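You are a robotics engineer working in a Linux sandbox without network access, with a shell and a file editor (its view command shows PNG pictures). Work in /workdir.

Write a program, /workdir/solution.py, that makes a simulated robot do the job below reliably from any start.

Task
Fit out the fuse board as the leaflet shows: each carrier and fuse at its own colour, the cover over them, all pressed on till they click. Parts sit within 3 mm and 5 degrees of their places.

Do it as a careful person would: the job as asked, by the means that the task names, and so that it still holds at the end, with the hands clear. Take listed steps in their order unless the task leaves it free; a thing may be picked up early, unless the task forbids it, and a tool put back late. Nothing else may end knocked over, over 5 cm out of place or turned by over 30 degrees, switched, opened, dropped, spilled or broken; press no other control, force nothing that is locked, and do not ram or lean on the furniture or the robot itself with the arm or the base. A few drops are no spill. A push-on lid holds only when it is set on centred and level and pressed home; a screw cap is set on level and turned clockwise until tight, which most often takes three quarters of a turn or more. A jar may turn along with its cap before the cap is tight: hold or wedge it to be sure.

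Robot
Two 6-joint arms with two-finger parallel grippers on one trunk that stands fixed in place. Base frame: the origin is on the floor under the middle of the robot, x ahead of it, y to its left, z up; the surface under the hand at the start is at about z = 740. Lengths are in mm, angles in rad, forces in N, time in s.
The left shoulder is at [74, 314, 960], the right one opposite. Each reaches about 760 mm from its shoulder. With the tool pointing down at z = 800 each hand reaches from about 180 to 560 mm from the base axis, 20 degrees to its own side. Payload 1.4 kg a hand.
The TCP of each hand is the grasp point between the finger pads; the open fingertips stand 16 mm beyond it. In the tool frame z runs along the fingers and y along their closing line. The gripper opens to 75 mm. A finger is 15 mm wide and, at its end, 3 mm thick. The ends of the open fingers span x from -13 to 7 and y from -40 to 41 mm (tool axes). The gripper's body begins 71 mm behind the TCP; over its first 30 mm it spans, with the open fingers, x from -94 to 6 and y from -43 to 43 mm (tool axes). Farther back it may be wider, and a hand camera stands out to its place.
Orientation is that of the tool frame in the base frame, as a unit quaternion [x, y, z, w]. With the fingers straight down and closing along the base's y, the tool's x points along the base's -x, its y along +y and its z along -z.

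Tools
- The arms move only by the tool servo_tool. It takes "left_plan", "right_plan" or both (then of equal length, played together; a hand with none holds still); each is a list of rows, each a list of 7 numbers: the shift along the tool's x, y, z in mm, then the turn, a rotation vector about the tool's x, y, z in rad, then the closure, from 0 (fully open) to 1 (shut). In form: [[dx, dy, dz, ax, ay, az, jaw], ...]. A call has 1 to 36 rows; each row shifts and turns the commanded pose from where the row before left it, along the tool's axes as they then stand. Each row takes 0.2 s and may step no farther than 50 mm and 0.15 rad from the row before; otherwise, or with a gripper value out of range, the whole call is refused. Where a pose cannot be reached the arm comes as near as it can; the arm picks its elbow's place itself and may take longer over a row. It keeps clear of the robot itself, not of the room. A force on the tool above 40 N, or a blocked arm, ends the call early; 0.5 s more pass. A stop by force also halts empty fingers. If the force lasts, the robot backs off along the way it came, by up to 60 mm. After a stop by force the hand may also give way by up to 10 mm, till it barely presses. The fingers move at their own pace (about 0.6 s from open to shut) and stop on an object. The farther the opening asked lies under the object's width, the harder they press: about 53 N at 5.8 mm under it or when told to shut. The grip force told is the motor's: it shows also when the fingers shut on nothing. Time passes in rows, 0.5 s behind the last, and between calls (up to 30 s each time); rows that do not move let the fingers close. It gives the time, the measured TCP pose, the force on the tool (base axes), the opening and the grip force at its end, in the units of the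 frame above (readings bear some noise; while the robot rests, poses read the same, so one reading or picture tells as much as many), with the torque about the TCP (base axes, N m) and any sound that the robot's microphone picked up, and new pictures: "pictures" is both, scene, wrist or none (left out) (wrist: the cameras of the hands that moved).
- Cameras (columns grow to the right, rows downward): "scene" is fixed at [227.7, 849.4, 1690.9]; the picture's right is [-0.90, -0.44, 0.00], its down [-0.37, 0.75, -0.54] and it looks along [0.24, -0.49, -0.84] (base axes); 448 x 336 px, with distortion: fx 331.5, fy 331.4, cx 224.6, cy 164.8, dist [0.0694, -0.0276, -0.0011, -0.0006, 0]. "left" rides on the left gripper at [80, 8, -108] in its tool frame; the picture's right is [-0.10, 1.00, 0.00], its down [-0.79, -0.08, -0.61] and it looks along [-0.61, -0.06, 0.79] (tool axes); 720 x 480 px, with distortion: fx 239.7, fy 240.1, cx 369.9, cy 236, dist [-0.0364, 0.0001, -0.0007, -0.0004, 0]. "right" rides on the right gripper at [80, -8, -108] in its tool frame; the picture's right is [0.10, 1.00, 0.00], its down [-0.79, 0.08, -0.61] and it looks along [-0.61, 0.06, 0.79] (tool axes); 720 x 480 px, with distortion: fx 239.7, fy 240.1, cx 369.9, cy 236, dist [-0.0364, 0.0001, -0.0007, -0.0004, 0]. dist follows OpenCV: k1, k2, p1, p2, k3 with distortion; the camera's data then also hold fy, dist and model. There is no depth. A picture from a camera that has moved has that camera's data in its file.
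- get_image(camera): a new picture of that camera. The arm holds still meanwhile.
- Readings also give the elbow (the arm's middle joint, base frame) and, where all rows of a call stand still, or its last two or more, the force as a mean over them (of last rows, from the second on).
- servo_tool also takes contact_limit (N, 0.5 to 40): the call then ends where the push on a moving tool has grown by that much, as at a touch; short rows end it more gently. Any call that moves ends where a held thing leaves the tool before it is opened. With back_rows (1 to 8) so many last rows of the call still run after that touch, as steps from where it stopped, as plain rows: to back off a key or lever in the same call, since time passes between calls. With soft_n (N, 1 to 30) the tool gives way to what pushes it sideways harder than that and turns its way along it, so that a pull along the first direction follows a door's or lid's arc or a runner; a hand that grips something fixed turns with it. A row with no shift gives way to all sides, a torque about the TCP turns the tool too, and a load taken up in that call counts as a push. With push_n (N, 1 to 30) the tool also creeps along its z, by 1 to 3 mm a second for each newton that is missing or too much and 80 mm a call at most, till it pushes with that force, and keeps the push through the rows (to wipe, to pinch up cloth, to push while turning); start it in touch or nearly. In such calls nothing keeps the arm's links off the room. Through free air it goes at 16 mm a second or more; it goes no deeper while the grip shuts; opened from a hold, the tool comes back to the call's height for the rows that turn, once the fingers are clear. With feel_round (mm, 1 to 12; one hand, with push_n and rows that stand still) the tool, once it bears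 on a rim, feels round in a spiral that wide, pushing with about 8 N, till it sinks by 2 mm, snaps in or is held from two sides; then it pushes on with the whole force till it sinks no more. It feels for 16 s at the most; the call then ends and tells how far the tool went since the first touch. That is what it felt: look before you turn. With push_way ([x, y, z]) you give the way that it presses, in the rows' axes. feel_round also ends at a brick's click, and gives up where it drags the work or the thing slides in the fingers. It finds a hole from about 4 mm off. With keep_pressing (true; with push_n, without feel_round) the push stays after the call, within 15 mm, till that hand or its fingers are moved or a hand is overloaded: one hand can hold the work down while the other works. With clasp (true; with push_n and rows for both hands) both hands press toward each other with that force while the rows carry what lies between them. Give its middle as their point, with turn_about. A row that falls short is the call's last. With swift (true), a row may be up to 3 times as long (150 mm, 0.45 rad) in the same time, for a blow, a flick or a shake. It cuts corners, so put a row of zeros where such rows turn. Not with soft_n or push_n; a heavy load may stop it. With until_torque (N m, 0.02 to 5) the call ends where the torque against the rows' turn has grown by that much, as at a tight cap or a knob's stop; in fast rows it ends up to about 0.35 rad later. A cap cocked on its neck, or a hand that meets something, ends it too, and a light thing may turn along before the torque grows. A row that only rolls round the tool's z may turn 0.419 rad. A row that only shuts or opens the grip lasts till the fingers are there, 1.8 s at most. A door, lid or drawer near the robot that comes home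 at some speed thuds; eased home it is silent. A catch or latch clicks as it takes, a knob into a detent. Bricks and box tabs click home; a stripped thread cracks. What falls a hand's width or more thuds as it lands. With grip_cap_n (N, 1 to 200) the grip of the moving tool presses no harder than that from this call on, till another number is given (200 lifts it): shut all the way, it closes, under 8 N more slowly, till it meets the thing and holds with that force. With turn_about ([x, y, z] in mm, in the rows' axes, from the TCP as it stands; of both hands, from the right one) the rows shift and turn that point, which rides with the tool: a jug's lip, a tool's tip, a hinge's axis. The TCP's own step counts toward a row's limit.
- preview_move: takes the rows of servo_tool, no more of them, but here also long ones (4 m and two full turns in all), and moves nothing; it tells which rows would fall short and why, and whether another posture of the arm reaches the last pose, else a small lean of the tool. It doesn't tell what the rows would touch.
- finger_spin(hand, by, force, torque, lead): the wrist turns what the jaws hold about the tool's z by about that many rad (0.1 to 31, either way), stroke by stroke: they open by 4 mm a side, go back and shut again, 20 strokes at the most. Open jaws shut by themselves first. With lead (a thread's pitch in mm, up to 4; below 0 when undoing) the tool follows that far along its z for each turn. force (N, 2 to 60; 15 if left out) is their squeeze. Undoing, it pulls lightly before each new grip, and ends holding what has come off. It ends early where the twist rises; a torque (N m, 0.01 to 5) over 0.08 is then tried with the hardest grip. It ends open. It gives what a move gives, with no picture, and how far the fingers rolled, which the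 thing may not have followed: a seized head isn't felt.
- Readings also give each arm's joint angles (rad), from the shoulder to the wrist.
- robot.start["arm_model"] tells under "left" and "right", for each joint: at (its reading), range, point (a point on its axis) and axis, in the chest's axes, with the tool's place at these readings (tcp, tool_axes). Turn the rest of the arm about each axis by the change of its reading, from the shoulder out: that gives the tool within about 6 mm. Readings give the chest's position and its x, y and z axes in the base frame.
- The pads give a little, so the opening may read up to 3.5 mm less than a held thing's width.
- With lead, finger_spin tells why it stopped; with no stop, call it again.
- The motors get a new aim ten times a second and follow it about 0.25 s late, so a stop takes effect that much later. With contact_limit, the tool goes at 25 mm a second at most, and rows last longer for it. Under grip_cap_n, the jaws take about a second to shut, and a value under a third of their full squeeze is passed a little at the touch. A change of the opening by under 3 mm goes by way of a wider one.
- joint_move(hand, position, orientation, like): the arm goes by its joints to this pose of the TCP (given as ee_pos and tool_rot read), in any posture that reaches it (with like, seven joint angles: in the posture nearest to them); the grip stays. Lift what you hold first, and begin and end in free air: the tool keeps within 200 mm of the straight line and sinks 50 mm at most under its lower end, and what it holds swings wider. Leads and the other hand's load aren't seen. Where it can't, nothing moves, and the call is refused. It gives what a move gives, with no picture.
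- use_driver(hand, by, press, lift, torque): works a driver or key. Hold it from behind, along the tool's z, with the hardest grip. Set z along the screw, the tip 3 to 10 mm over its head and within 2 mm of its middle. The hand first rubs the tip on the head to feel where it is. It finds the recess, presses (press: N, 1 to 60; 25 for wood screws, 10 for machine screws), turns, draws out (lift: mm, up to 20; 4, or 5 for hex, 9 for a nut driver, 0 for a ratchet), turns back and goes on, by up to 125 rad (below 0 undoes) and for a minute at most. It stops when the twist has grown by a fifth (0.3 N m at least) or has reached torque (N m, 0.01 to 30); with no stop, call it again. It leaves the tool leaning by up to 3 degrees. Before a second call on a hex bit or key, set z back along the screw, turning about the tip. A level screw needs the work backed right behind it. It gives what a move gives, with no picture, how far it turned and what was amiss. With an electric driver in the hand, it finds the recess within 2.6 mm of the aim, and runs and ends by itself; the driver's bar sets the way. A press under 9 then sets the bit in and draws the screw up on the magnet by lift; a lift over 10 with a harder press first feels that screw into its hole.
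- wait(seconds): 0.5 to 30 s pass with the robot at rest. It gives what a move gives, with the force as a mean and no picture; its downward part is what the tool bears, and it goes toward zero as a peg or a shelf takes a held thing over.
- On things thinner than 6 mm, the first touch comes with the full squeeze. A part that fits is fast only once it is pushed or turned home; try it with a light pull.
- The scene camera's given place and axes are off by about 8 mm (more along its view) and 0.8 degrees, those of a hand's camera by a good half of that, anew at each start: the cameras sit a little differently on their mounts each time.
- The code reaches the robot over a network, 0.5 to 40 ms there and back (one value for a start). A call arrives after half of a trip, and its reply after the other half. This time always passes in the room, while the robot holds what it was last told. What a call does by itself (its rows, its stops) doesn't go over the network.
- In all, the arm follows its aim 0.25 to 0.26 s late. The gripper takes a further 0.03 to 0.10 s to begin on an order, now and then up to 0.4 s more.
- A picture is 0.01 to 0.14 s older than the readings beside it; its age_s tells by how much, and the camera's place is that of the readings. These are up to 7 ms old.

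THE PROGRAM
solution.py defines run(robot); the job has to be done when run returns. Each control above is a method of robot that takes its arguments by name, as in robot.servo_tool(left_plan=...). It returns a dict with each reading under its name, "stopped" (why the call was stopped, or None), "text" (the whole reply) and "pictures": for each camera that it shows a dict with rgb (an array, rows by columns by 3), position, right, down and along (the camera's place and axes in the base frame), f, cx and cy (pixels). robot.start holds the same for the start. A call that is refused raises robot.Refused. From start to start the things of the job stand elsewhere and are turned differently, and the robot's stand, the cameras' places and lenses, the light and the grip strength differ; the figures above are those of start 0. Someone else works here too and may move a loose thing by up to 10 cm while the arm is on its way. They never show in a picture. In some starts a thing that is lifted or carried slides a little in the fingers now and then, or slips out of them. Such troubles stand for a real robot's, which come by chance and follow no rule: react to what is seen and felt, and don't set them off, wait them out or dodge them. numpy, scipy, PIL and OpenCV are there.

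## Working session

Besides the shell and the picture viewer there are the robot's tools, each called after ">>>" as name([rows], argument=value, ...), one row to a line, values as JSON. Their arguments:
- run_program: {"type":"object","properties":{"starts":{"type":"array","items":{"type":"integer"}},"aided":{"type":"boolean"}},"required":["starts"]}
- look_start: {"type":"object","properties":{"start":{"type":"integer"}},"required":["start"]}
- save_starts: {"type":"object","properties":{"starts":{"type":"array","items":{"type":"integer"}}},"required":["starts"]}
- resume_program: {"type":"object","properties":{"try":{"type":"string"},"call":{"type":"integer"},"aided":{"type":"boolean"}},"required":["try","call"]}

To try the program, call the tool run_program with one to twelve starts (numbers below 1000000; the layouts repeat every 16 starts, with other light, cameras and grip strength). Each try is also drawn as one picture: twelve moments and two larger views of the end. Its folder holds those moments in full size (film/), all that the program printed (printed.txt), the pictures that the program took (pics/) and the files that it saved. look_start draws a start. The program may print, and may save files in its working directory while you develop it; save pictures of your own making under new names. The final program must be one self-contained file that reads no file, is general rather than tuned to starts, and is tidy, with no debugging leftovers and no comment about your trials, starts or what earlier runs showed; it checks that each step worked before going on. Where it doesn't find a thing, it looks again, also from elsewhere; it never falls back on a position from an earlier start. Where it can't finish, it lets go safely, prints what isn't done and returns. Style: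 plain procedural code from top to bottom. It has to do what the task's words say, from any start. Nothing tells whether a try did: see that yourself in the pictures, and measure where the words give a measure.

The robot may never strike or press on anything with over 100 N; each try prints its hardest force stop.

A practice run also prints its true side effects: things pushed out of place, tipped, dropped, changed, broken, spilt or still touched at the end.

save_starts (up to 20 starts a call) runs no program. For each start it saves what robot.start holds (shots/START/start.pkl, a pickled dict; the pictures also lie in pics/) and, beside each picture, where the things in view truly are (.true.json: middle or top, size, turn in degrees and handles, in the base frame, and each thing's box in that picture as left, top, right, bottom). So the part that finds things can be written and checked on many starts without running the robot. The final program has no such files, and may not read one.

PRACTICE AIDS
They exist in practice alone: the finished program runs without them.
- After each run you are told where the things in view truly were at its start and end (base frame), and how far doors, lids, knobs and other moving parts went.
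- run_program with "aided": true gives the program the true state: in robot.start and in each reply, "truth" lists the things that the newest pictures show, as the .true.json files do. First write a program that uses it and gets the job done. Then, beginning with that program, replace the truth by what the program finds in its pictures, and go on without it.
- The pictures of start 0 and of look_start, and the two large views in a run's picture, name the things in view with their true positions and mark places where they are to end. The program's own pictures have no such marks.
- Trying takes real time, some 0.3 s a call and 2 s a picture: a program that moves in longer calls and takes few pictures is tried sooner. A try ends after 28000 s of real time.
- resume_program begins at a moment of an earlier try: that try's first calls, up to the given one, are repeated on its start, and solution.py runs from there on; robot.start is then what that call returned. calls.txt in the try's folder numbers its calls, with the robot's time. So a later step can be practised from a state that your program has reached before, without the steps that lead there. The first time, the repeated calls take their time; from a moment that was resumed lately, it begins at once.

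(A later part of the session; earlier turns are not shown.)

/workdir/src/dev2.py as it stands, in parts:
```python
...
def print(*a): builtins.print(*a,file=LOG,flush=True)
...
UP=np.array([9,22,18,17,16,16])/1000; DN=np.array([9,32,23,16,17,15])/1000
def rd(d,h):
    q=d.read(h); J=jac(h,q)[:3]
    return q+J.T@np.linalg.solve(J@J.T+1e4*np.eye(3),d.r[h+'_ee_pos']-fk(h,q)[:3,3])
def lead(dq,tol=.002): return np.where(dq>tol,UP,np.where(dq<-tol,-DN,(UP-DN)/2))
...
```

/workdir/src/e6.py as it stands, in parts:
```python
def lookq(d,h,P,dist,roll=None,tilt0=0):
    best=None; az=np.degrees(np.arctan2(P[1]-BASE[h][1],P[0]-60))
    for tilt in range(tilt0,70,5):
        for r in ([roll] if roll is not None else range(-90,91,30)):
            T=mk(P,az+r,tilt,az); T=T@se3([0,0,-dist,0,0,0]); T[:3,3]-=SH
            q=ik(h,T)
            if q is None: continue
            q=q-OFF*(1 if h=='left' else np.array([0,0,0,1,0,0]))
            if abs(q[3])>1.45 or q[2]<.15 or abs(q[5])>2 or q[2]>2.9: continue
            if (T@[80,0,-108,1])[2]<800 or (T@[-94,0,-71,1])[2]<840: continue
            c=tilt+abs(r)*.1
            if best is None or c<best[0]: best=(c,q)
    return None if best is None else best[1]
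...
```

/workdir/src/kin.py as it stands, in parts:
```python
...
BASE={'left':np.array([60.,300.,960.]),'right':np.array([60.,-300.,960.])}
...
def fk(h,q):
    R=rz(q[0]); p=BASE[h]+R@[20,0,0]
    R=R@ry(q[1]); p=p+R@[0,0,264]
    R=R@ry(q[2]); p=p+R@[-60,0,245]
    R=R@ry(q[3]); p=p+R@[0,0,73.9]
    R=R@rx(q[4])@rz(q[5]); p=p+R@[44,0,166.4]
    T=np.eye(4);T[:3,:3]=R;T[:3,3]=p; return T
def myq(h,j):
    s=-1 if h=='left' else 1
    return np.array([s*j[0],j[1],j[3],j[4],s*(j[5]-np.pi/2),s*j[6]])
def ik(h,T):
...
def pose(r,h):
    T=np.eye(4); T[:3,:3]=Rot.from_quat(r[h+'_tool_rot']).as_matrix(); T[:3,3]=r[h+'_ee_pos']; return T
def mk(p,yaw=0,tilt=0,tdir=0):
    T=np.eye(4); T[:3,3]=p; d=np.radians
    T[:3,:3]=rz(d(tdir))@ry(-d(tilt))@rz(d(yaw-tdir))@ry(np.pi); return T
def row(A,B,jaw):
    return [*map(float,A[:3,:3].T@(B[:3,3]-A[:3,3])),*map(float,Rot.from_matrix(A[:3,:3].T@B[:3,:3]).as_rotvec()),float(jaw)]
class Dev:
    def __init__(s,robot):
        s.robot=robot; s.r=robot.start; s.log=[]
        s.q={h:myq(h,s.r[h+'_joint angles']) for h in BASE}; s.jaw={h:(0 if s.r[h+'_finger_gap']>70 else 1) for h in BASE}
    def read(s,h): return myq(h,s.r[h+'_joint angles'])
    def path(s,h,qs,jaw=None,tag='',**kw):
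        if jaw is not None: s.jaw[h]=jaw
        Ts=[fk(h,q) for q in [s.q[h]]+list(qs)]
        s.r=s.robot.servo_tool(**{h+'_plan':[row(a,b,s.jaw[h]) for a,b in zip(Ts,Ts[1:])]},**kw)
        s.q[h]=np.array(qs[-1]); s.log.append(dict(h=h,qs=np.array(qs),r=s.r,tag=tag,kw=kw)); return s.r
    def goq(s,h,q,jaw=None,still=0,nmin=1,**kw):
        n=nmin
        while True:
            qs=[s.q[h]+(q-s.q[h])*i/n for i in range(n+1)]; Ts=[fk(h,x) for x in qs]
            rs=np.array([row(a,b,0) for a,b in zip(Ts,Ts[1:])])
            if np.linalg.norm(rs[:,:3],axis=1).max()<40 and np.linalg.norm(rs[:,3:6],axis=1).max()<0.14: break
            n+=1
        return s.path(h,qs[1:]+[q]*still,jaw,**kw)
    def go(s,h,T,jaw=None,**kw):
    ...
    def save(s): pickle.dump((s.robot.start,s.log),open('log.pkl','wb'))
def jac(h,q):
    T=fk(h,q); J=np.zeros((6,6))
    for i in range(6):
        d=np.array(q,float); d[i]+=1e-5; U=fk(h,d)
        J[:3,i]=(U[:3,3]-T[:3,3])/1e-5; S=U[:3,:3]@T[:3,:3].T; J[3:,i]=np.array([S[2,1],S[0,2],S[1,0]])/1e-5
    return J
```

```bash
cd /workdir; python3 - <<'E'
s=open('src/kin.py').read()
s=s.replace("""        Ts=[fk(h,q) for q in [s.q[h]]+list(qs)]
        s.r=s.robot.servo_tool(**{h+'_plan':[row(a,b,s.jaw[h]) for a,b in zip(Ts,Ts[1:])]},**kw)
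""","""        rows=[]
        for q in qs:
            w=row(s.T[h],fk(h,q),s.jaw[h]); w=[round(x,1) for x in w[:3]]+[round(x,3) for x in w[3:]]; rows.append(w)
            D=np.eye(4); D[:3,3]=w[:3]; D[:3,:3]=Rot.from_rotvec(w[3:6]).as_matrix(); s.T[h]=s.T[h]@D
        s.r=s.robot.servo_tool(**{h+'_plan':rows},**kw)
        if s.r['stopped']: s.T[h]=pose(s.r,h); qs=list(qs)+[s.read(h)]
""")
s=s.replace("s.robot=robot; s.r=robot.start; s.log=[]","s.robot=robot; s.r=robot.start; s.log=[]; s.T={h:pose(s.r,h) for h in BASE}")
open('src/kin.py','w').write(s)
E
cat > src/e7.py <<'E'
def run(robot):
    d=Dev(robot); h='left'; MID=(UP-DN)/2
    try:
        q0=ik(h,mk([480,420,900],40,20,16)); d.goq(h,q0,still=4)
        for j in range(6):
          for s in (1,-1):
            d.goq(h,q0,still=2); qa=rd(d,h); c=qa.copy(); out=[]; lead=[]
            for k in range(22):
                c=c.copy(); c[j]+=s*(.002 if j!=1 else .003); d.path(h,[c]*2); out.append((rd(d,h)-qa)*1000); lead.append(s*(c-rd(d,h))[j]*1000)
            out=np.array(out); print('ramp',j,s,'lead',np.round(lead).astype(int).tolist(),'others',out[-1].round(1))
        for j,amps in ((4,(20,28,36)),(3,(20,28,36)),(0,(10,14,18)),(1,(28,36))):
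          for a in amps:
            out=[]; d.goq(h,q0,still=2)
            for s in (1,1,1,-1,-1,-1):
                qa=rd(d,h); c=qa; p=c.copy(); p[j]+=s*a/1000
                d.path(h,[c,p,c]); out.append((rd(d,h)-qa)*1000)
            out=np.array(out); print('pulse',j,a,out[:,j].round(1),'others',abs(np.delete(out,j,1)).max().round(1))
    finally: d.save()
E
cat src/kin.py src/dev2.py src/e7.py > solution.py
```

```text
(no output)
```

>>> run_program(starts=[0], aided=true)

```text
start 0: the program ran to its end; ended at 353 s after 354 calls; force stops 0; side effects: none; picture: runs/019_start0/film.png
truly, at the start (base frame, mm): slate fuse board middle [442.0, 283.0, 758.0], turned 15.0 degrees; green fuse carrier middle [414.0, 485.0, 769.0], turned -101.0 degrees; green fuse middle [354.0, -16.0, 757.0], turned -85.0 degrees; yellow fuse carrier middle [340.0, 657.0, 761.0], turned 56.0 degrees; yellow fuse middle [532.0, -21.0, 747.0], turned 67.0 degrees; red fuse carrier middle [451.0, 423.0, 769.0], turned -92.0 degrees; red fuse middle [342.0, 131.0, 747.0], turned -51.0 degrees; blue fuse carrier middle [496.0, 540.0, 769.0], turned -96.0 degrees; blue fuse middle [359.0, -64.0, 757.0], turned -85.0 degrees; clear fuse cover middle [604.0, -140.0, 783.0], turned -22.0 degrees; fuse holder middle [357.0, -41.0, 747.0], turned -85.0 degrees; carrier holder middle [454.0, 513.0, 751.0], turned -92.0 degrees
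truly, at the end (base frame, mm): slate fuse board middle [442.0, 283.0, 758.0], turned 15.0 degrees; green fuse carrier middle [414.0, 485.0, 769.0], turned -101.0 degrees; green fuse middle [354.0, -16.0, 757.0], turned -85.0 degrees; yellow fuse carrier middle [340.0, 657.0, 761.0], turned 56.0 degrees; yellow fuse middle [532.0, -21.0, 747.0], turned 67.0 degrees; red fuse carrier middle [451.0, 423.0, 769.0], turned -92.0 degrees; red fuse middle [342.0, 131.0, 747.0], turned -51.0 degrees; blue fuse carrier middle [496.0, 540.0, 769.0], turned -96.0 degrees; blue fuse middle [359.0, -64.0, 757.0], turned -85.0 degrees; clear fuse cover middle [604.0, -140.0, 783.0], turned -22.0 degrees; carrier holder middle [454.0, 513.0, 751.0], turned -92.0 degrees; fuse holder middle [357.0, -41.0, 747.0], turned -85.0 degrees; leaflet middle [780.0, 315.0, 873.0], turned -100.0 degrees
```

```bash
cd /workdir; cat runs/019*/dev.txt
```

```text
ramp 0 1 lead [-1, 1, 2, 4, 5, 7, 9, 10, 8, 10, 12, 10, 12, 11, 10, 11, 11, 13, 11, 10, 11, 10] others [34.4 -2.4  3.2 -1.6 -3.8 -0. ]
ramp 0 -1 lead [2, 3, 5, 7, 6, 8, 7, 6, 7, 8, 6, 8, 6, 7, 6, 8, 6, 8, 7, 6, 8, 7] others [-37.2   1.6  -2.3   1.4  -0.7   2.1]
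ramp 1 1 lead [3, 5, 9, 11, 14, 17, 20, 19, 21, 24, 22, 24, 21, 24, 26, 27, 26, 22, 25, 18, 21, 24] others [-2.  42.4 -0.   2.8 -0.   1. ]
ramp 1 -1 lead [4, 7, 10, 13, 15, 18, 21, 24, 26, 29, 32, 30, 31, 33, 37, 33, 35, 27, 30, 33, 28, 32] others [ -0.6 -34.4   0.6  -1.8  -1.8  -0. ]
ramp 2 1 lead [2, 2, 5, 7, 9, 10, 12, 13, 14, 13, 6, 8, 10, 7, 9, 10, 6, 8, 6, 8, 10, 10] others [-1.  -1.7 33.5 -0.6 -0.4  0.1]
ramp 2 -1 lead [3, 4, 5, 8, 9, 10, 11, 15, 16, 16, 16, 12, 13, 15, 16, 17, 17, 15, 15, 17, 17, 14] others [ -3.3   2.2 -29.8   2.1  -2.3   2.1]
ramp 3 1 lead [2, 4, 4, 6, 9, 11, 6, 8, 10, 13, 15, 16, 19, 21, 13, 15, 16, 18, 20, 23, 17, 18] others [ 0.   0.6  0.  25.7 -0.  -0. ]
ramp 3 -1 lead [2, 4, 8, 8, 10, 12, 16, 16, 18, 20, 22, 24, 13, 15, 16, 19, 22, 22, 24, 15, 17, 18] others [ -0.2   0.6  -1.3 -25.6   0.    2. ]
ramp 4 1 lead [4, 6, 8, 8, 10, 12, 14, 13, 15, 17, 19, 17, 19, 21, 20, 22, 19, 19, 19, 21, 20, 20] others [-3.9  1.5 -1.5 -1.3 24.   2.1]
ramp 4 -1 lead [4, 6, 6, 8, 10, 12, 14, 9, 11, 12, 15, 12, 14, 16, 16, 13, 15, 10, 12, 14, 16, 11] others [ -2.2   0.6  -1.3   1.3 -32.9   2. ]
ramp 5 1 lead [2, 4, 6, 6, 8, 10, 12, 14, 13, 11, 13, 15, 14, 16, 18, 20, 22, 19, 19, 21, 18, 20] others [-1.7  0.6 -0.5  1.1 -2.1 24.1]
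ramp 5 -1 lead [4, 6, 8, 8, 10, 12, 12, 12, 13, 15, 17, 17, 17, 14, 14, 16, 13, 15, 17, 14, 14, 16] others [ -1.7  -0.4   1.3  -1.5  -2.1 -28. ]
pulse 4 20 [-1.2  0.2 -0.3  0.1 -0.2 -1.8] others 1.9
pulse 4 28 [ 0.1  0.1  1.8 -3.3 -2.1 -1.9] others 2.2
pulse 4 36 [ 2.8  7.2  3.6 -6.  -6.8 -5. ] others 2.0
pulse 3 20 [ 0.4 -0.7  0.1 -0.1  0.7  0.1] others 2.0
pulse 3 28 [-0.   2.2  3.2 -0.7  0.8 -0.1] others 2.0
pulse 3 36 [ 4.9  4.   1.3 -4.9 -3.6 -1.7] others 2.0
pulse 0 10 [-1.3 -1.4  0.   0.1  0.   0.2] others 2.2
pulse 0 14 [-1.1 -1.   0.2  0.6 -0.4 -0.7] others 2.0
pulse 0 18 [ 0.2 -0.   0.8  1.2 -0.6 -1.1] others 2.1
pulse 1 28 [ 0.1  0.  -0.2 -0.3 -0.1 -0.1] others 2.0
pulse 1 36 [ 0.3  2.8  0.1 -0.2  0.2  0.1] others 0.8
```

```bash
cd /workdir; cat > src/e7.py <<'E'
def run(robot):
    d=Dev(robot); h='left'; rng=np.random.default_rng(1); W=np.array([9,27,13,17,16,16])/1000; C=np.array([0,-4,-3,0,0,0])/1000
    try:
      for T in (mk([480,420,900],40,20,16),mk([650,500,880],0,48,18),mk([330,420,860],70,0,16)):
        q0=ik(h,T); d.goq(h,q0,still=4); d.path(h,[rd(d,h)+C]*2)
        for n in (1,2,3):
          for k in range(30):
            q=rd(d,h); s=np.where(rng.normal(0,.02,6)+q0-q>0,1,-1); m=rng.uniform(0,1,6)**2*.014
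            amp=s*(W*(1.4,1.1,1.0)[n-1]+m/(.4,.75,.9)[n-1])
            d.path(h,[q+C+amp]*n+[q+C+s*m],tag=f'p{n}')
    finally: d.save()
E
cat src/kin.py src/dev2.py src/e7.py > solution.py; cat > t10.py <<'E'
import sys,glob; sys.path.insert(0,'src')
from kin import *
def rd(r,h='left'):
    q=myq(h,r[h+'_joint angles']); J=jac(h,q)[:3]
    return q+J.T@np.linalg.solve(J@J.T+1e4*np.eye(3),r[h+'_ee_pos']-fk(h,q)[:3,3])
for f in sorted(glob.glob(sys.argv[1]+'*/log.pkl')):
  st,log=pickle.load(open(f,'rb')); print(f)
  for n in (1,2,3):
    D=np.array([[e['qs'][0]-rd(a['r']),rd(e['r'])-rd(a['r'])] for a,e in zip(log,log[1:]) if e['tag']==f'p{n}'])*1000
    for P in D.reshape(3,30,2,6):
        o=[]
        for j in range(6):
            a,m=P[:,0,j],P[:,1,j]; k=abs(m)>.8; A=np.c_[a,-np.sign(a),-np.ones(30)]; x=np.linalg.lstsq(A[k],m[k],rcond=None)[0]
            pr=np.sign(a)*np.maximum(0,np.sign(a)*(A@x)); o.append(f'g{x[0]:.2f} w{x[1]/x[0]:3.0f} c{x[2]/x[0]:3.0f} s{np.std(pr-m):.1f}')
        print(n,' | '.join(o))
E
```

```text
(no output)
```

>>> run_program(starts=[1,2], aided=true)

```text
start 1: the program crashed; ended at 127 s after 110 calls; force stops 0; side effects: none; picture: runs/020_start1/film.png
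truly, at the start (base frame, mm): slate fuse board middle [511.0, 257.0, 758.0], turned 26.0 degrees; green fuse carrier middle [481.0, 576.0, 769.0], turned -77.0 degrees; green fuse middle [347.0, 30.0, 747.0], turned -86.0 degrees; yellow fuse carrier middle [635.0, 566.0, 761.0], turned -117.0 degrees; yellow fuse middle [407.0, -113.0, 747.0], turned 95.0 degrees; red fuse carrier middle [562.0, 438.0, 761.0], turned 80.0 degrees; red fuse middle [368.0, 81.0, 747.0], turned 51.0 degrees; blue fuse carrier middle [468.0, 634.0, 769.0], turned -77.0 degrees; blue fuse middle [472.0, 1.0, 757.0], turned -95.0 degrees; clear fuse cover middle [618.0, 14.0, 783.0], turned -79.0 degrees; fuse holder middle [474.0, 25.0, 747.0], turned -95.0 degrees; carrier holder middle [475.0, 605.0, 751.0], turned -77.0 degrees
truly, at the end (base frame, mm): slate fuse board middle [511.0, 257.0, 758.0], turned 26.0 degrees; green fuse carrier middle [481.0, 576.0, 769.0], turned -77.0 degrees; green fuse middle [347.0, 30.0, 747.0], turned -86.0 degrees; yellow fuse carrier middle [635.0, 566.0, 761.0], turned -117.0 degrees; yellow fuse middle [407.0, -113.0, 747.0], turned 95.0 degrees; red fuse carrier middle [562.0, 438.0, 761.0], turned 80.0 degrees; red fuse middle [368.0, 81.0, 747.0], turned 51.0 degrees; blue fuse carrier middle [468.0, 634.0, 769.0], turned -77.0 degrees; blue fuse middle [472.0, 1.0, 757.0], turned -95.0 degrees; clear fuse cover middle [618.0, 14.0, 783.0], turned -79.0 degrees; carrier holder middle [475.0, 605.0, 751.0], turned -77.0 degrees; leaflet middle [847.0, 295.0, 873.0], turned -78.0 degrees; fuse holder middle [474.0, 25.0, 747.0], turned -95.0 degrees
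Traceback (most recent call last):
  File "solution.py", line 122, in run
    d.path(h,[q+C+amp]*n+[q+C+s*m],tag=f'p{n}')
    ~~~~~~^^^^^^^^^^^^^^^^^^^^^^^^^^^^^^^^^^^^^
  File "solution.py", line 47, in path
    s.r=s.robot.servo_tool(**{h+'_plan':rows},**kw)
        ~~~~~~~~~~~~~~~~~~^^^^^^^^^^^^^^^^^^^^^^^^^
Refused: row 1 steps farther than a row can; nothing moved

start 2: the program crashed; ended at 110 s after 96 calls; force stops 0; side effects: none; picture: runs/020_start2/film.png
truly, at the start (base frame, mm): slate fuse board middle [560.0, 151.0, 758.0], turned -89.0 degrees; green fuse carrier middle [594.0, 446.0, 769.0], turned -95.0 degrees; green fuse middle [515.0, -105.0, 757.0], turned -90.0 degrees; yellow fuse carrier middle [465.0, 458.0, 761.0], turned 127.0 degrees; yellow fuse middle [427.0, -253.0, 747.0], turned -93.0 degrees; red fuse carrier middle [554.0, 376.0, 769.0], turned -140.0 degrees; red fuse middle [428.0, 87.0, 747.0], turned 42.0 degrees; blue fuse carrier middle [599.0, 506.0, 769.0], turned -95.0 degrees; blue fuse middle [421.0, -191.0, 747.0], turned -81.0 degrees; clear fuse cover middle [643.0, -210.0, 783.0], turned -101.0 degrees; fuse holder middle [515.0, -130.0, 747.0], turned -90.0 degrees; carrier holder middle [596.0, 476.0, 751.0], turned -95.0 degrees
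truly, at the end (base frame, mm): slate fuse board middle [560.0, 151.0, 758.0], turned -89.0 degrees; green fuse carrier middle [594.0, 446.0, 769.0], turned -95.0 degrees; green fuse middle [515.0, -105.0, 757.0], turned -90.0 degrees; yellow fuse carrier middle [465.0, 458.0, 761.0], turned 127.0 degrees; yellow fuse middle [427.0, -253.0, 747.0], turned -93.0 degrees; red fuse carrier middle [554.0, 376.0, 769.0], turned -140.0 degrees; red fuse middle [428.0, 87.0, 747.0], turned 42.0 degrees; blue fuse carrier middle [599.0, 506.0, 769.0], turned -95.0 degrees; blue fuse middle [421.0, -191.0, 747.0], turned -81.0 degrees; clear fuse cover middle [643.0, -210.0, 783.0], turned -101.0 degrees; carrier holder middle [596.0, 476.0, 751.0], turned -95.0 degrees; fuse holder middle [515.0, -130.0, 747.0], turned -90.0 degrees; leaflet middle [863.0, 110.0, 873.0], turned -102.0 degrees
Traceback (most recent call last):
  File "solution.py", line 122, in run
    d.path(h,[q+C+amp]*n+[q+C+s*m],tag=f'p{n}')
    ~~~~~~^^^^^^^^^^^^^^^^^^^^^^^^^^^^^^^^^^^^^
  File "solution.py", line 47, in path
    s.r=s.robot.servo_tool(**{h+'_plan':rows},**kw)
        ~~~~~~~~~~~~~~~~~~^^^^^^^^^^^^^^^^^^^^^^^^^
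Refused: row 1 steps farther than a row can; nothing moved
```

```bash
cd /workdir; python3 t10.py runs/020
```

```text
runs/020_start1/log.pkl
Traceback (most recent call last):
  File "/workdir/t10.py", line 10, in <module>
    for P in D.reshape(3,30,2,6):
             ~~~~~~~~~^^^^^^^^^^
ValueError: cannot reshape array of size 540 into shape (3,30,2,6)
```

```bash
cd /workdir; python3 - <<'E'
s=open('src/kin.py').read()
s=s.replace("""            w=row(s.T[h],fk(h,q),s.jaw[h]); w=[round(x,1) for x in w[:3]]+[round(x,3) for x in w[3:]]; rows.append(w)
            D=np.eye(4); D[:3,3]=w[:3]; D[:3,:3]=Rot.from_rotvec(w[3:6]).as_matrix(); s.T[h]=s.T[h]@D
""","""          while True:
            w=row(s.T[h],fk(h,q),s.jaw[h]); k=np.ceil(max(np.linalg.norm(w[:3])/49,np.linalg.norm(w[3:6])/.148,.5))
            w=[round(x/k,1) for x in w[:3]]+[round(x/k,3) for x in w[3:6]]+w[6:]; rows.append(w)
            D=np.eye(4); D[:3,3]=w[:3]; D[:3,:3]=Rot.from_rotvec(w[3:6]).as_matrix(); s.T[h]=s.T[h]@D
            if k==1: break
""")
open('src/kin.py','w').write(s)
E
cat src/kin.py src/dev2.py src/e7.py > solution.py
```

```text
(no output)
```

>>> run_program(starts=[1,2], aided=true)

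```text
start 1: the program ran to its end; ended at 325 s after 276 calls; force stops 0; side effects: none; picture: runs/021_start1/film.png
truly, at the start (base frame, mm): slate fuse board middle [511.0, 257.0, 758.0], turned 26.0 degrees; green fuse carrier middle [481.0, 576.0, 769.0], turned -77.0 degrees; green fuse middle [347.0, 30.0, 747.0], turned -86.0 degrees; yellow fuse carrier middle [635.0, 566.0, 761.0], turned -117.0 degrees; yellow fuse middle [407.0, -113.0, 747.0], turned 95.0 degrees; red fuse carrier middle [562.0, 438.0, 761.0], turned 80.0 degrees; red fuse middle [368.0, 81.0, 747.0], turned 51.0 degrees; blue fuse carrier middle [468.0, 634.0, 769.0], turned -77.0 degrees; blue fuse middle [472.0, 1.0, 757.0], turned -95.0 degrees; clear fuse cover middle [618.0, 14.0, 783.0], turned -79.0 degrees; fuse holder middle [474.0, 25.0, 747.0], turned -95.0 degrees; carrier holder middle [475.0, 605.0, 751.0], turned -77.0 degrees
truly, at the end (base frame, mm): slate fuse board middle [511.0, 257.0, 758.0], turned 26.0 degrees; green fuse carrier middle [481.0, 576.0, 769.0], turned -77.0 degrees; green fuse middle [347.0, 30.0, 747.0], turned -86.0 degrees; yellow fuse carrier middle [635.0, 566.0, 761.0], turned -117.0 degrees; yellow fuse middle [407.0, -113.0, 747.0], turned 95.0 degrees; red fuse carrier middle [562.0, 438.0, 761.0], turned 80.0 degrees; red fuse middle [368.0, 81.0, 747.0], turned 51.0 degrees; blue fuse carrier middle [468.0, 634.0, 769.0], turned -77.0 degrees; blue fuse middle [472.0, 1.0, 757.0], turned -95.0 degrees; clear fuse cover middle [618.0, 14.0, 783.0], turned -79.0 degrees; carrier holder middle [475.0, 605.0, 751.0], turned -77.0 degrees; fuse holder middle [474.0, 25.0, 747.0], turned -95.0 degrees

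start 2: the program ran to its end; ended at 318 s after 276 calls; force stops 0; side effects: none; picture: runs/021_start2/film.png
truly, at the start (base frame, mm): slate fuse board middle [560.0, 151.0, 758.0], turned -89.0 degrees; green fuse carrier middle [594.0, 446.0, 769.0], turned -95.0 degrees; green fuse middle [515.0, -105.0, 757.0], turned -90.0 degrees; yellow fuse carrier middle [465.0, 458.0, 761.0], turned 127.0 degrees; yellow fuse middle [427.0, -253.0, 747.0], turned -93.0 degrees; red fuse carrier middle [554.0, 376.0, 769.0], turned -140.0 degrees; red fuse middle [428.0, 87.0, 747.0], turned 42.0 degrees; blue fuse carrier middle [599.0, 506.0, 769.0], turned -95.0 degrees; blue fuse middle [421.0, -191.0, 747.0], turned -81.0 degrees; clear fuse cover middle [643.0, -210.0, 783.0], turned -101.0 degrees; fuse holder middle [515.0, -130.0, 747.0], turned -90.0 degrees; carrier holder middle [596.0, 476.0, 751.0], turned -95.0 degrees
truly, at the end (base frame, mm): slate fuse board middle [560.0, 151.0, 758.0], turned -89.0 degrees; green fuse carrier middle [594.0, 446.0, 769.0], turned -95.0 degrees; green fuse middle [515.0, -105.0, 757.0], turned -90.0 degrees; yellow fuse carrier middle [465.0, 458.0, 761.0], turned 127.0 degrees; yellow fuse middle [427.0, -253.0, 747.0], turned -93.0 degrees; red fuse carrier middle [554.0, 376.0, 769.0], turned -140.0 degrees; red fuse middle [428.0, 87.0, 747.0], turned 42.0 degrees; blue fuse carrier middle [599.0, 506.0, 769.0], turned -95.0 degrees; blue fuse middle [421.0, -191.0, 747.0], turned -81.0 degrees; clear fuse cover middle [643.0, -210.0, 783.0], turned -101.0 degrees; carrier holder middle [596.0, 476.0, 751.0], turned -95.0 degrees; fuse holder middle [515.0, -130.0, 747.0],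 turned -90.0 degrees
```

```bash
cd /workdir; python3 t10.py runs/021
```

```text
runs/021_start1/log.pkl
1 g0.51 w 12 c  3 s2.0 | g0.42 w 35 c -4 s2.7 | g0.24 w 14 c -0 s2.9 | g0.44 w 18 c -0 s3.2 | g0.36 w 19 c  2 s1.5 | g0.43 w 18 c  3 s2.1
1 g0.59 w 12 c  1 s2.1 | g0.29 w 35 c  0 s2.0 | g0.45 w 10 c-19 s5.2 | g0.48 w 20 c  5 s3.1 | g0.43 w 19 c -3 s1.6 | g0.50 w 21 c  1 s1.4
1 g0.54 w 11 c  0 s3.3 | g0.63 w 32 c -4 s3.9 | g0.56 w 18 c -3 s4.5 | g0.45 w 18 c -3 s3.3 | g0.41 w 21 c  1 s1.4 | g0.48 w 19 c -2 s2.5
2 g0.93 w 10 c  1 s2.0 | g0.64 w 26 c -4 s3.1 | g0.46 w  7 c -1 s4.8 | g0.72 w 14 c -2 s3.2 | g0.78 w 17 c -1 s1.6 | g0.86 w 16 c -0 s2.0
2 g1.00 w 10 c  2 s1.8 | g1.19 w 29 c -3 s4.9 | g0.69 w 14 c -4 s5.8 | g0.71 w 13 c  1 s4.5 | g0.70 w 16 c -1 s1.8 | g0.69 w 15 c  1 s1.7
2 g1.03 w 10 c -1 s2.3 | g1.01 w 24 c -5 s3.4 | g1.21 w 18 c -1 s3.2 | g0.67 w 12 c -4 s3.0 | g0.69 w 16 c  1 s1.5 | g0.73 w 14 c -3 s2.5
3 g0.98 w  7 c  2 s2.2 | g0.68 w 25 c -5 s2.8 | g0.23 w  2 c -6 s3.9 | g0.71 w  9 c  1 s3.9 | g0.59 w 13 c  1 s1.9 | g0.79 w 13 c -0 s1.9
3 g0.94 w  9 c  1 s1.7 | g0.41 w 27 c -5 s2.2 | g0.34 w -7 c-19 s4.6 | g0.35 w  1 c -2 s6.0 | g0.75 w 15 c -2 s2.1 | g0.82 w 14 c -0 s1.9
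3 g0.79 w  7 c  1 s2.4 | g1.32 w 25 c -4 s3.9 | g0.59 w 12 c -3 s2.8 | g1.00 w 13 c -1 s2.8 | g0.66 w 14 c  1 s1.4 | g0.81 w 13 c -2 s2.2
runs/021_start2/log.pkl
1 g0.51 w 13 c  0 s1.1 | g0.68 w 42 c -4 s2.3 | g0.37 w 11 c -9 s3.5 | g0.38 w 19 c -1 s1.8 | g0.39 w 20 c  3 s1.7 | g0.48 w 20 c -2 s1.7
1 g0.62 w 14 c  1 s1.2 | g0.61 w 43 c -2 s4.1 | g0.51 w 21 c -2 s3.0 | g0.47 w 21 c -2 s3.7 | g0.48 w 21 c  1 s1.9 | g0.55 w 20 c -0 s1.8
1 g0.51 w 13 c  0 s1.7 | g0.69 w 34 c -4 s2.3 | g0.68 w 21 c -1 s2.3 | g0.44 w 21 c -3 s2.2 | g0.42 w 21 c  2 s1.1 | g0.52 w 20 c -0 s1.7
2 g0.88 w 10 c  1 s1.4 | g0.99 w 29 c -4 s2.2 | g0.52 w 10 c -4 s3.9 | g0.60 w 14 c  0 s2.4 | g0.79 w 18 c  1 s1.7 | g0.71 w 15 c -1 s1.6
2 g0.93 w 11 c  1 s1.1 | g0.46 w 29 c -4 s1.7 | g0.83 w 14 c -5 s3.8 | g0.62 w 18 c  0 s2.5 | g0.60 w 15 c  1 s1.7 | g0.74 w 15 c -1 s1.6
2 g0.81 w 10 c  0 s1.1 | g1.00 w 23 c -3 s2.1 | g0.90 w 15 c -3 s2.9 | g0.60 w 13 c -2 s2.0 | g0.72 w 17 c  3 s1.3 | g0.84 w 15 c -1 s1.7
3 g0.98 w  9 c  0 s1.0 | g0.93 w 27 c -4 s2.1 | g0.65 w 13 c -3 s2.9 | g0.62 w 13 c -0 s2.7 | g0.85 w 16 c  1 s1.3 | g0.75 w 12 c -1 s1.4
3 g1.03 w 10 c  1 s1.1 | g0.36 w 27 c -7 s1.1 | g0.56 w  9 c -4 s3.4 | g0.42 w 10 c  3 s2.8 | g0.62 w 14 c -0 s1.7 | g0.87 w 13 c -0 s2.1
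3 g0.87 w  9 c  2 s1.2 | g1.22 w 23 c -3 s2.4 | g0.66 w 12 c -3 s2.4 | g0.83 w 15 c -1 s2.0 | g0.96 w 16 c  3 s1.3 | g0.76 w 11 c -0 s2.1
```

```bash
cd /workdir; sed -i 's/q\[2\]<.15/q[2]<.5/' src/e6.py; cat src/kin.py src/dev2.py src/e6.py > solution.py
```

```text
(no output)
```

>>> run_program(starts=[2,4,5,6,8,9,10,11,12,13,14,15], aided=true)

```text
start 2: the program ran to its end; ended at 83 s after 33 calls; force stops 0; side effects: none; picture: runs/022_start2/film.png
truly, at the start (base frame, mm): slate fuse board middle [560.0, 151.0, 758.0], turned -89.0 degrees; green fuse carrier middle [594.0, 446.0, 769.0], turned -95.0 degrees; green fuse middle [515.0, -105.0, 757.0], turned -90.0 degrees; yellow fuse carrier middle [465.0, 458.0, 761.0], turned 127.0 degrees; yellow fuse middle [427.0, -253.0, 747.0], turned -93.0 degrees; red fuse carrier middle [554.0, 376.0, 769.0], turned -140.0 degrees; red fuse middle [428.0, 87.0, 747.0], turned 42.0 degrees; blue fuse carrier middle [599.0, 506.0, 769.0], turned -95.0 degrees; blue fuse middle [421.0, -191.0, 747.0], turned -81.0 degrees; clear fuse cover middle [643.0, -210.0, 783.0], turned -101.0 degrees; fuse holder middle [515.0, -130.0, 747.0], turned -90.0 degrees; carrier holder middle [596.0, 476.0, 751.0], turned -95.0 degrees
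truly, at the end (base frame, mm): slate fuse board middle [560.0, 151.0, 758.0], turned -89.0 degrees; green fuse carrier middle [594.0, 446.0, 769.0], turned -95.0 degrees; green fuse middle [515.0, -105.0, 757.0], turned -90.0 degrees; yellow fuse carrier middle [465.0, 458.0, 761.0], turned 127.0 degrees; yellow fuse middle [427.0, -253.0, 747.0], turned -93.0 degrees; red fuse carrier middle [554.0, 376.0, 769.0], turned -140.0 degrees; red fuse middle [428.0, 87.0, 747.0], turned 42.0 degrees; blue fuse carrier middle [599.0, 506.0, 769.0], turned -95.0 degrees; blue fuse middle [421.0, -191.0, 747.0], turned -81.0 degrees; clear fuse cover middle [643.0, -210.0, 783.0], turned -101.0 degrees

start 4: the program ran to its end; ended at 92 s after 36 calls; force stops 0; side effects: none; picture: runs/022_start4/film.png
truly, at the start (base frame, mm): slate fuse board middle [505.0, 171.0, 758.0], turned -2.0 degrees; green fuse carrier middle [598.0, 352.0, 769.0], turned -105.0 degrees; green fuse middle [370.0, -125.0, 747.0], turned 125.0 degrees; yellow fuse carrier middle [400.0, 480.0, 761.0], turned 126.0 degrees; yellow fuse middle [503.0, -183.0, 757.0], turned -76.0 degrees; red fuse carrier middle [436.0, 293.0, 761.0], turned 42.0 degrees; red fuse middle [347.0, 39.0, 747.0], turned 14.0 degrees; blue fuse carrier middle [614.0, 410.0, 769.0], turned -105.0 degrees; blue fuse middle [492.0, -137.0, 757.0], turned -76.0 degrees; clear fuse cover middle [640.0, -73.0, 783.0], turned -93.0 degrees; fuse holder middle [486.0, -114.0, 747.0], turned -76.0 degrees; carrier holder middle [606.0, 381.0, 751.0], turned -105.0 degrees
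truly, at the end (base frame, mm): slate fuse board middle [505.0, 171.0, 758.0], turned -2.0 degrees; green fuse carrier middle [598.0, 352.0, 769.0], turned -105.0 degrees; green fuse middle [370.0, -125.0, 747.0], turned 125.0 degrees; yellow fuse carrier middle [400.0, 480.0, 761.0], turned 126.0 degrees; yellow fuse middle [503.0, -183.0, 757.0], turned -76.0 degrees; red fuse carrier middle [436.0, 293.0, 761.0], turned 42.0 degrees; red fuse middle [347.0, 39.0, 747.0], turned 14.0 degrees; blue fuse carrier middle [614.0, 410.0, 769.0], turned -105.0 degrees; blue fuse middle [492.0, -137.0, 757.0], turned -76.0 degrees; clear fuse cover middle [607.0, -12.0, 783.0], turned -92.0 degrees

start 5: the program ran to its end; ended at 86 s after 34 calls; force stops 0; side effects: none; picture: runs/022_start5/film.png
truly, at the start (base frame, mm): slate fuse board middle [552.0, 182.0, 758.0], turned -42.0 degrees; green fuse carrier middle [513.0, 481.0, 769.0], turned -78.0 degrees; green fuse middle [429.0, -100.0, 747.0], turned 179.0 degrees; yellow fuse carrier middle [442.0, 642.0, 753.0], turned 132.0 degrees; yellow fuse middle [382.0, -246.0, 747.0], turned -47.0 degrees; red fuse carrier middle [571.0, 352.0, 761.0], turned -104.0 degrees; red fuse middle [464.0, 4.0, 747.0], turned 94.0 degrees; blue fuse carrier middle [501.0, 540.0, 769.0], turned -78.0 degrees; blue fuse middle [501.0, -161.0, 757.0], turned -97.0 degrees; clear fuse cover middle [692.0, -147.0, 783.0], turned 145.0 degrees; fuse holder middle [504.0, -137.0, 747.0], turned -97.0 degrees; carrier holder middle [507.0, 510.0, 751.0], turned -78.0 degrees
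truly, at the end (base frame, mm): slate fuse board middle [552.0, 182.0, 758.0], turned -42.0 degrees; green fuse carrier middle [513.0, 481.0, 769.0], turned -78.0 degrees; green fuse middle [429.0, -100.0, 747.0], turned 179.0 degrees; yellow fuse carrier middle [442.0, 642.0, 753.0], turned 132.0 degrees; yellow fuse middle [382.0, -246.0, 747.0], turned -47.0 degrees; red fuse carrier middle [571.0, 352.0, 761.0], turned -104.0 degrees; red fuse middle [464.0, 4.0, 747.0], turned 94.0 degrees; blue fuse carrier middle [501.0, 540.0, 769.0], turned -78.0 degrees; blue fuse middle [501.0, -161.0, 757.0], turned -97.0 degrees; clear fuse cover middle [692.0, -147.0, 783.0], turned 145.0 degrees

start 6: the program ran to its end; ended at 88 s after 36 calls; force stops 0; side effects: none; picture: runs/022_start6/film.png
truly, at the start (base frame, mm): slate fuse board middle [560.0, 96.0, 758.0], turned 88.0 degrees; green fuse carrier middle [394.0, 404.0, 769.0], turned -113.0 degrees; green fuse middle [426.0, -107.0, 757.0], turned -86.0 degrees; yellow fuse carrier middle [432.0, 607.0, 761.0], turned 142.0 degrees; yellow fuse middle [490.0, -281.0, 747.0], turned 61.0 degrees; red fuse carrier middle [370.0, 349.0, 769.0], turned -113.0 degrees; red fuse middle [325.0, -1.0, 747.0], turned -31.0 degrees; blue fuse carrier middle [417.0, 459.0, 769.0], turned -113.0 degrees; blue fuse middle [346.0, -240.0, 747.0], turned 166.0 degrees; clear fuse cover middle [653.0, -175.0, 783.0], turned 33.0 degrees; fuse holder middle [428.0, -132.0, 747.0], turned -86.0 degrees; carrier holder middle [405.0, 432.0, 751.0], turned -113.0 degrees
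truly, at the end (base frame, mm): slate fuse board middle [560.0, 96.0, 758.0], turned 88.0 degrees; green fuse carrier middle [394.0, 404.0, 769.0], turned -113.0 degrees; green fuse middle [426.0, -107.0, 757.0], turned -86.0 degrees; yellow fuse carrier middle [432.0, 607.0, 761.0], turned 142.0 degrees; yellow fuse middle [490.0, -281.0, 747.0], turned 61.0 degrees; red fuse carrier middle [370.0, 349.0, 769.0], turned -113.0 degrees; red fuse middle [325.0, -1.0, 747.0], turned -31.0 degrees; blue fuse carrier middle [417.0, 459.0, 769.0], turned -113.0 degrees; blue fuse middle [346.0, -240.0, 747.0], turned 166.0 degrees; clear fuse cover middle [653.0, -175.0, 783.0], turned 33.0 degrees; carrier holder middle [405.0, 432.0, 751.0], turned -113.0 degrees; fuse holder middle [428.0, -132.0, 747.0], turned -86.0 degrees

start 8: the program ran to its end; ended at 92 s after 36 calls; force stops 0; side effects: none; picture: runs/022_start8/film.png
truly, at the start (base frame, mm): slate fuse board middle [477.0, 240.0, 758.0], turned -116.0 degrees; green fuse carrier middle [377.0, 486.0, 769.0], turned -97.0 degrees; green fuse middle [365.0, -5.0, 757.0], turned -90.0 degrees; yellow fuse carrier middle [516.0, 558.0, 761.0], turned -76.0 degrees; yellow fuse middle [262.0, -114.0, 747.0], turned 53.0 degrees; red fuse carrier middle [370.0, 426.0, 769.0], turned -97.0 degrees; red fuse middle [270.0, 145.0, 747.0], turned -102.0 degrees; blue fuse carrier middle [385.0, 545.0, 769.0], turned -97.0 degrees; blue fuse middle [275.0, 61.0, 747.0], turned 45.0 degrees; clear fuse cover middle [510.0, -34.0, 783.0], turned -72.0 degrees; fuse holder middle [365.0, -30.0, 747.0], turned -90.0 degrees; carrier holder middle [381.0, 515.0, 751.0], turned -97.0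 degrees
truly, at the end (base frame, mm): slate fuse board middle [477.0, 240.0, 758.0], turned -116.0 degrees; green fuse carrier middle [377.0, 486.0, 769.0], turned -97.0 degrees; green fuse middle [365.0, -5.0, 757.0], turned -90.0 degrees; yellow fuse carrier middle [516.0, 558.0, 761.0], turned -76.0 degrees; yellow fuse middle [262.0, -114.0, 747.0], turned 53.0 degrees; red fuse carrier middle [370.0, 426.0, 769.0], turned -97.0 degrees; red fuse middle [270.0, 145.0, 747.0], turned -102.0 degrees; blue fuse carrier middle [385.0, 545.0, 769.0], turned -97.0 degrees; blue fuse middle [275.0, 61.0, 747.0], turned 45.0 degrees; clear fuse cover middle [510.0, -34.0, 783.0], turned -72.0 degrees; carrier holder middle [381.0, 515.0, 751.0], turned -97.0 degrees

start 9: the program ran to its end; ended at 79 s after 34 calls; force stops 0; side effects: none; picture: runs/022_start9/film.png
truly, at the start (base frame, mm): slate fuse board middle [391.0, 194.0, 758.0], turned 46.0 degrees; green fuse carrier middle [493.0, 464.0, 769.0], turned -107.0 degrees; green fuse middle [258.0, -54.0, 747.0], turned -79.0 degrees; yellow fuse carrier middle [445.0, 599.0, 753.0], turned -176.0 degrees; yellow fuse middle [268.0, -223.0, 747.0], turned 98.0 degrees; red fuse carrier middle [476.0, 406.0, 769.0], turned -107.0 degrees; red fuse middle [240.0, 2.0, 747.0], turned 175.0 degrees; blue fuse carrier middle [510.0, 521.0, 769.0], turned -107.0 degrees; blue fuse middle [267.0, -157.0, 747.0], turned -149.0 degrees; clear fuse cover middle [467.0, -133.0, 783.0], turned -90.0 degrees; fuse holder middle [365.0, -80.0, 747.0], turned -90.0 degrees; carrier holder middle [502.0, 492.0, 751.0], turned -107.0 degrees
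truly, at the end (base frame, mm): slate fuse board middle [391.0, 194.0, 758.0], turned 46.0 degrees; green fuse carrier middle [493.0, 464.0, 769.0], turned -107.0 degrees; green fuse middle [258.0, -54.0, 747.0], turned -79.0 degrees; yellow fuse carrier middle [445.0, 599.0, 753.0], turned -176.0 degrees; yellow fuse middle [268.0, -223.0, 747.0], turned 98.0 degrees; red fuse carrier middle [476.0, 406.0, 769.0], turned -107.0 degrees; red fuse middle [240.0, 2.0, 747.0], turned 175.0 degrees; blue fuse carrier middle [510.0, 521.0, 769.0], turned -107.0 degrees; blue fuse middle [267.0, -157.0, 747.0], turned -149.0 degrees; clear fuse cover middle [467.0, -133.0, 783.0], turned -90.0 degrees; carrier holder middle [502.0, 492.0, 751.0], turned -107.0 degrees

start 10: the program ran to its end; ended at 92 s after 35 calls; force stops 0; side effects: none; picture: runs/022_start10/film.png
truly, at the start (base frame, mm): slate fuse board middle [516.0, 269.0, 758.0], turned -6.0 degrees; green fuse carrier middle [430.0, 493.0, 761.0], turned 2.0 degrees; green fuse middle [437.0, 72.0, 747.0], turned 119.0 degrees; yellow fuse carrier middle [644.0, 755.0, 761.0], turned 63.0 degrees; yellow fuse middle [504.0, -124.0, 747.0], turned 130.0 degrees; red fuse carrier middle [499.0, 474.0, 761.0], turned 86.0 degrees; red fuse middle [436.0, 128.0, 747.0], turned -57.0 degrees; blue fuse carrier middle [637.0, 533.0, 769.0], turned -70.0 degrees; blue fuse middle [420.0, -52.0, 747.0], turned 102.0 degrees; clear fuse cover middle [673.0, 51.0, 783.0], turned 80.0 degrees; fuse holder middle [515.0, 20.0, 747.0], turned -90.0 degrees
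truly, at the end (base frame, mm): slate fuse board middle [516.0, 269.0, 758.0], turned -6.0 degrees; green fuse carrier middle [430.0, 493.0, 761.0], turned 2.0 degrees; green fuse middle [437.0, 72.0, 747.0], turned 119.0 degrees; yellow fuse carrier middle [644.0, 755.0, 761.0], turned 63.0 degrees; yellow fuse middle [504.0, -124.0, 747.0], turned 130.0 degrees; red fuse carrier middle [499.0, 474.0, 761.0], turned 86.0 degrees; red fuse middle [436.0, 128.0, 747.0], turned -57.0 degrees; blue fuse carrier middle [637.0, 533.0, 769.0], turned -70.0 degrees; blue fuse middle [420.0, -52.0, 747.0], turned 102.0 degrees; clear fuse cover middle [673.0, 51.0, 783.0], turned 80.0 degrees

start 11: the program ran to its end; ended at 90 s after 35 calls; force stops 0; side effects: none; picture: runs/022_start11/film.png
truly, at the start (base frame, mm): slate fuse board middle [499.0, 252.0, 758.0], turned -95.0 degrees; green fuse carrier middle [489.0, 518.0, 769.0], turned -112.0 degrees; green fuse middle [554.0, -7.0, 747.0], turned -132.0 degrees; yellow fuse carrier middle [576.0, 674.0, 753.0], turned -113.0 degrees; yellow fuse middle [371.0, -77.0, 747.0], turned 71.0 degrees; red fuse carrier middle [466.0, 463.0, 769.0], turned -112.0 degrees; red fuse middle [360.0, 125.0, 747.0], turned -10.0 degrees; blue fuse carrier middle [511.0, 574.0, 769.0], turned -112.0 degrees; blue fuse middle [400.0, 8.0, 747.0], turned -30.0 degrees; clear fuse cover middle [725.0, -5.0, 783.0], turned -98.0 degrees; fuse holder middle [465.0, -30.0, 747.0], turned -90.0 degrees; carrier holder middle [500.0, 546.0, 751.0], turned -112.0 degrees
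truly, at the end (base frame, mm): slate fuse board middle [499.0, 252.0, 758.0], turned -95.0 degrees; green fuse carrier middle [489.0, 518.0, 769.0], turned -112.0 degrees; green fuse middle [554.0, -7.0, 747.0], turned -132.0 degrees; yellow fuse carrier middle [576.0, 674.0, 753.0], turned -113.0 degrees; yellow fuse middle [371.0, -77.0, 747.0], turned 71.0 degrees; red fuse carrier middle [466.0, 463.0, 769.0], turned -112.0 degrees; red fuse middle [360.0, 125.0, 747.0], turned -10.0 degrees; blue fuse carrier middle [511.0, 574.0, 769.0], turned -112.0 degrees; blue fuse middle [400.0, 8.0, 747.0], turned -30.0 degrees; clear fuse cover middle [725.0, -5.0, 783.0], turned -98.0 degrees; carrier holder middle [500.0, 546.0, 751.0], turned -112.0 degrees

start 12: the program ran to its end; ended at 88 s after 35 calls; force stops 0; side effects: none; picture: runs/022_start12/film.png
truly, at the start (base frame, mm): slate fuse board middle [519.0, 161.0, 758.0], turned 91.0 degrees; green fuse carrier middle [467.0, 395.0, 769.0], turned -94.0 degrees; green fuse middle [457.0, -141.0, 757.0], turned -101.0 degrees; yellow fuse carrier middle [492.0, 616.0, 761.0], turned 78.0 degrees; yellow fuse middle [353.0, -215.0, 747.0], turned -115.0 degrees; red fuse carrier middle [462.0, 336.0, 769.0], turned -94.0 degrees; red fuse middle [332.0, 46.0, 747.0], turned 73.0 degrees; blue fuse carrier middle [471.0, 455.0, 769.0], turned -94.0 degrees; blue fuse middle [448.0, -188.0, 757.0], turned -101.0 degrees; clear fuse cover middle [628.0, -102.0, 783.0], turned 76.0 degrees; fuse holder middle [453.0, -165.0, 747.0], turned -101.0 degrees; carrier holder middle [469.0, 425.0, 751.0], turned -94.0 degrees
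truly, at the end (base frame, mm): slate fuse board middle [519.0, 161.0, 758.0], turned 91.0 degrees; green fuse carrier middle [467.0, 395.0, 769.0], turned -94.0 degrees; green fuse middle [457.0, -141.0, 757.0], turned -101.0 degrees; yellow fuse carrier middle [492.0, 616.0, 761.0], turned 78.0 degrees; yellow fuse middle [353.0, -215.0, 747.0], turned -115.0 degrees; red fuse carrier middle [462.0, 336.0, 769.0], turned -94.0 degrees; red fuse middle [332.0, 46.0, 747.0], turned 73.0 degrees; blue fuse carrier middle [471.0, 455.0, 769.0], turned -94.0 degrees; blue fuse middle [448.0, -188.0, 757.0], turned -101.0 degrees; clear fuse cover middle [628.0, -102.0, 783.0], turned 76.0 degrees; carrier holder middle [469.0, 425.0, 751.0], turned -94.0 degrees; fuse holder middle [453.0, -165.0, 747.0], turned -101.0 degrees

start 13: the program ran to its end; ended at 88 s after 34 calls; force stops 0; side effects: none; picture: runs/022_start13/film.png
truly, at the start (base frame, mm): slate fuse board middle [570.0, 157.0, 758.0], turned -169.0 degrees; green fuse carrier middle [477.0, 407.0, 769.0], turned -86.0 degrees; green fuse middle [517.0, -53.0, 757.0], turned -89.0 degrees; yellow fuse carrier middle [619.0, 630.0, 761.0], turned 159.0 degrees; yellow fuse middle [422.0, -109.0, 747.0], turned -123.0 degrees; red fuse carrier middle [481.0, 347.0, 769.0], turned -86.0 degrees; red fuse middle [432.0, 14.0, 747.0], turned -178.0 degrees; blue fuse carrier middle [429.0, 459.0, 768.0], turned 103.0 degrees; blue fuse middle [517.0, -101.0, 757.0], turned -89.0 degrees; clear fuse cover middle [662.0, -169.0, 783.0], turned 66.0 degrees; fuse holder middle [517.0, -78.0, 747.0], turned -89.0 degrees; carrier holder middle [475.0, 437.0, 751.0], turned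 -86.0 degrees
truly, at the end (base frame, mm): slate fuse board middle [570.0, 157.0, 758.0], turned -169.0 degrees; green fuse carrier middle [477.0, 407.0, 769.0], turned -86.0 degrees; green fuse middle [517.0, -53.0, 757.0], turned -89.0 degrees; yellow fuse carrier middle [619.0, 630.0, 761.0], turned 159.0 degrees; yellow fuse middle [422.0, -109.0, 747.0], turned -123.0 degrees; red fuse carrier middle [481.0, 347.0, 769.0], turned -86.0 degrees; red fuse middle [432.0, 14.0, 747.0], turned -178.0 degrees; blue fuse carrier middle [429.0, 459.0, 768.0], turned 103.0 degrees; blue fuse middle [517.0, -101.0, 757.0], turned -89.0 degrees; clear fuse cover middle [662.0, -169.0, 783.0], turned 66.0 degrees; carrier holder middle [475.0, 437.0, 751.0], turned -86.0 degrees

start 14: the program ran to its end; ended at 102 s after 37 calls; force stops 0; side effects: none; picture: runs/022_start14/film.png
truly, at the start (base frame, mm): slate fuse board middle [497.0, 134.0, 758.0], turned 106.0 degrees; green fuse carrier middle [568.0, 426.0, 769.0], turned -85.0 degrees; green fuse middle [427.0, -110.0, 757.0], turned -81.0 degrees; yellow fuse carrier middle [505.0, 625.0, 761.0], turned 64.0 degrees; yellow fuse middle [516.0, -341.0, 747.0], turned 151.0 degrees; red fuse carrier middle [574.0, 366.0, 769.0], turned -85.0 degrees; red fuse middle [420.0, -62.0, 757.0], turned -81.0 degrees; blue fuse carrier middle [343.0, 476.0, 761.0], turned -124.0 degrees; blue fuse middle [305.0, -112.0, 747.0], turned -76.0 degrees; clear fuse cover middle [574.0, -157.0, 783.0], turned -71.0 degrees; fuse holder middle [431.0, -134.0, 747.0], turned -81.0 degrees; carrier holder middle [566.0, 456.0, 751.0], turned -85.0 degrees
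truly, at the end (base frame, mm): slate fuse board middle [497.0, 134.0, 758.0], turned 106.0 degrees; green fuse carrier middle [568.0, 426.0, 769.0], turned -85.0 degrees; green fuse middle [427.0, -110.0, 757.0], turned -81.0 degrees; yellow fuse carrier middle [505.0, 625.0, 761.0], turned 64.0 degrees; yellow fuse middle [516.0, -341.0, 747.0], turned 151.0 degrees; red fuse carrier middle [574.0, 366.0, 769.0], turned -85.0 degrees; red fuse middle [420.0, -62.0, 757.0], turned -81.0 degrees; blue fuse carrier middle [343.0, 476.0, 761.0], turned -124.0 degrees; blue fuse middle [305.0, -112.0, 747.0], turned -76.0 degrees; clear fuse cover middle [574.0, -157.0, 783.0], turned -71.0 degrees

start 15: the program ran to its end; ended at 90 s after 35 calls; force stops 0; side effects: none; picture: runs/022_start15/film.png
truly, at the start (base frame, mm): slate fuse board middle [434.0, 273.0, 758.0], turned -170.0 degrees; green fuse carrier middle [410.0, 490.0, 769.0], turned -84.0 degrees; green fuse middle [302.0, -38.0, 757.0], turned -67.0 degrees; yellow fuse carrier middle [509.0, 601.0, 761.0], turned -4.0 degrees; yellow fuse middle [339.0, -126.0, 757.0], turned -67.0 degrees; red fuse carrier middle [512.0, 431.0, 761.0], turned 159.0 degrees; red fuse middle [478.0, 105.0, 747.0], turned -54.0 degrees; blue fuse carrier middle [404.0, 549.0, 769.0], turned -84.0 degrees; blue fuse middle [321.0, -82.0, 757.0], turned -67.0 degrees; clear fuse cover middle [628.0, -35.0, 783.0], turned 134.0 degrees; fuse holder middle [312.0, -61.0, 747.0], turned -67.0 degrees
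truly, at the end (base frame, mm): slate fuse board middle [434.0, 273.0, 758.0], turned -170.0 degrees; green fuse carrier middle [410.0, 490.0, 769.0], turned -84.0 degrees; green fuse middle [302.0, -38.0, 757.0], turned -67.0 degrees; yellow fuse carrier middle [509.0, 601.0, 761.0], turned -4.0 degrees; yellow fuse middle [339.0, -126.0, 757.0], turned -67.0 degrees; red fuse carrier middle [512.0, 431.0, 761.0], turned 159.0 degrees; red fuse middle [478.0, 105.0, 747.0], turned -54.0 degrees; blue fuse carrier middle [404.0, 549.0, 769.0], turned -84.0 degrees; blue fuse middle [321.0, -82.0, 757.0], turned -67.0 degrees; clear fuse cover middle [628.0, -35.0, 783.0], turned 134.0 degrees; carrier holder middle [407.0, 520.0, 751.0], turned -84.0 degrees
```

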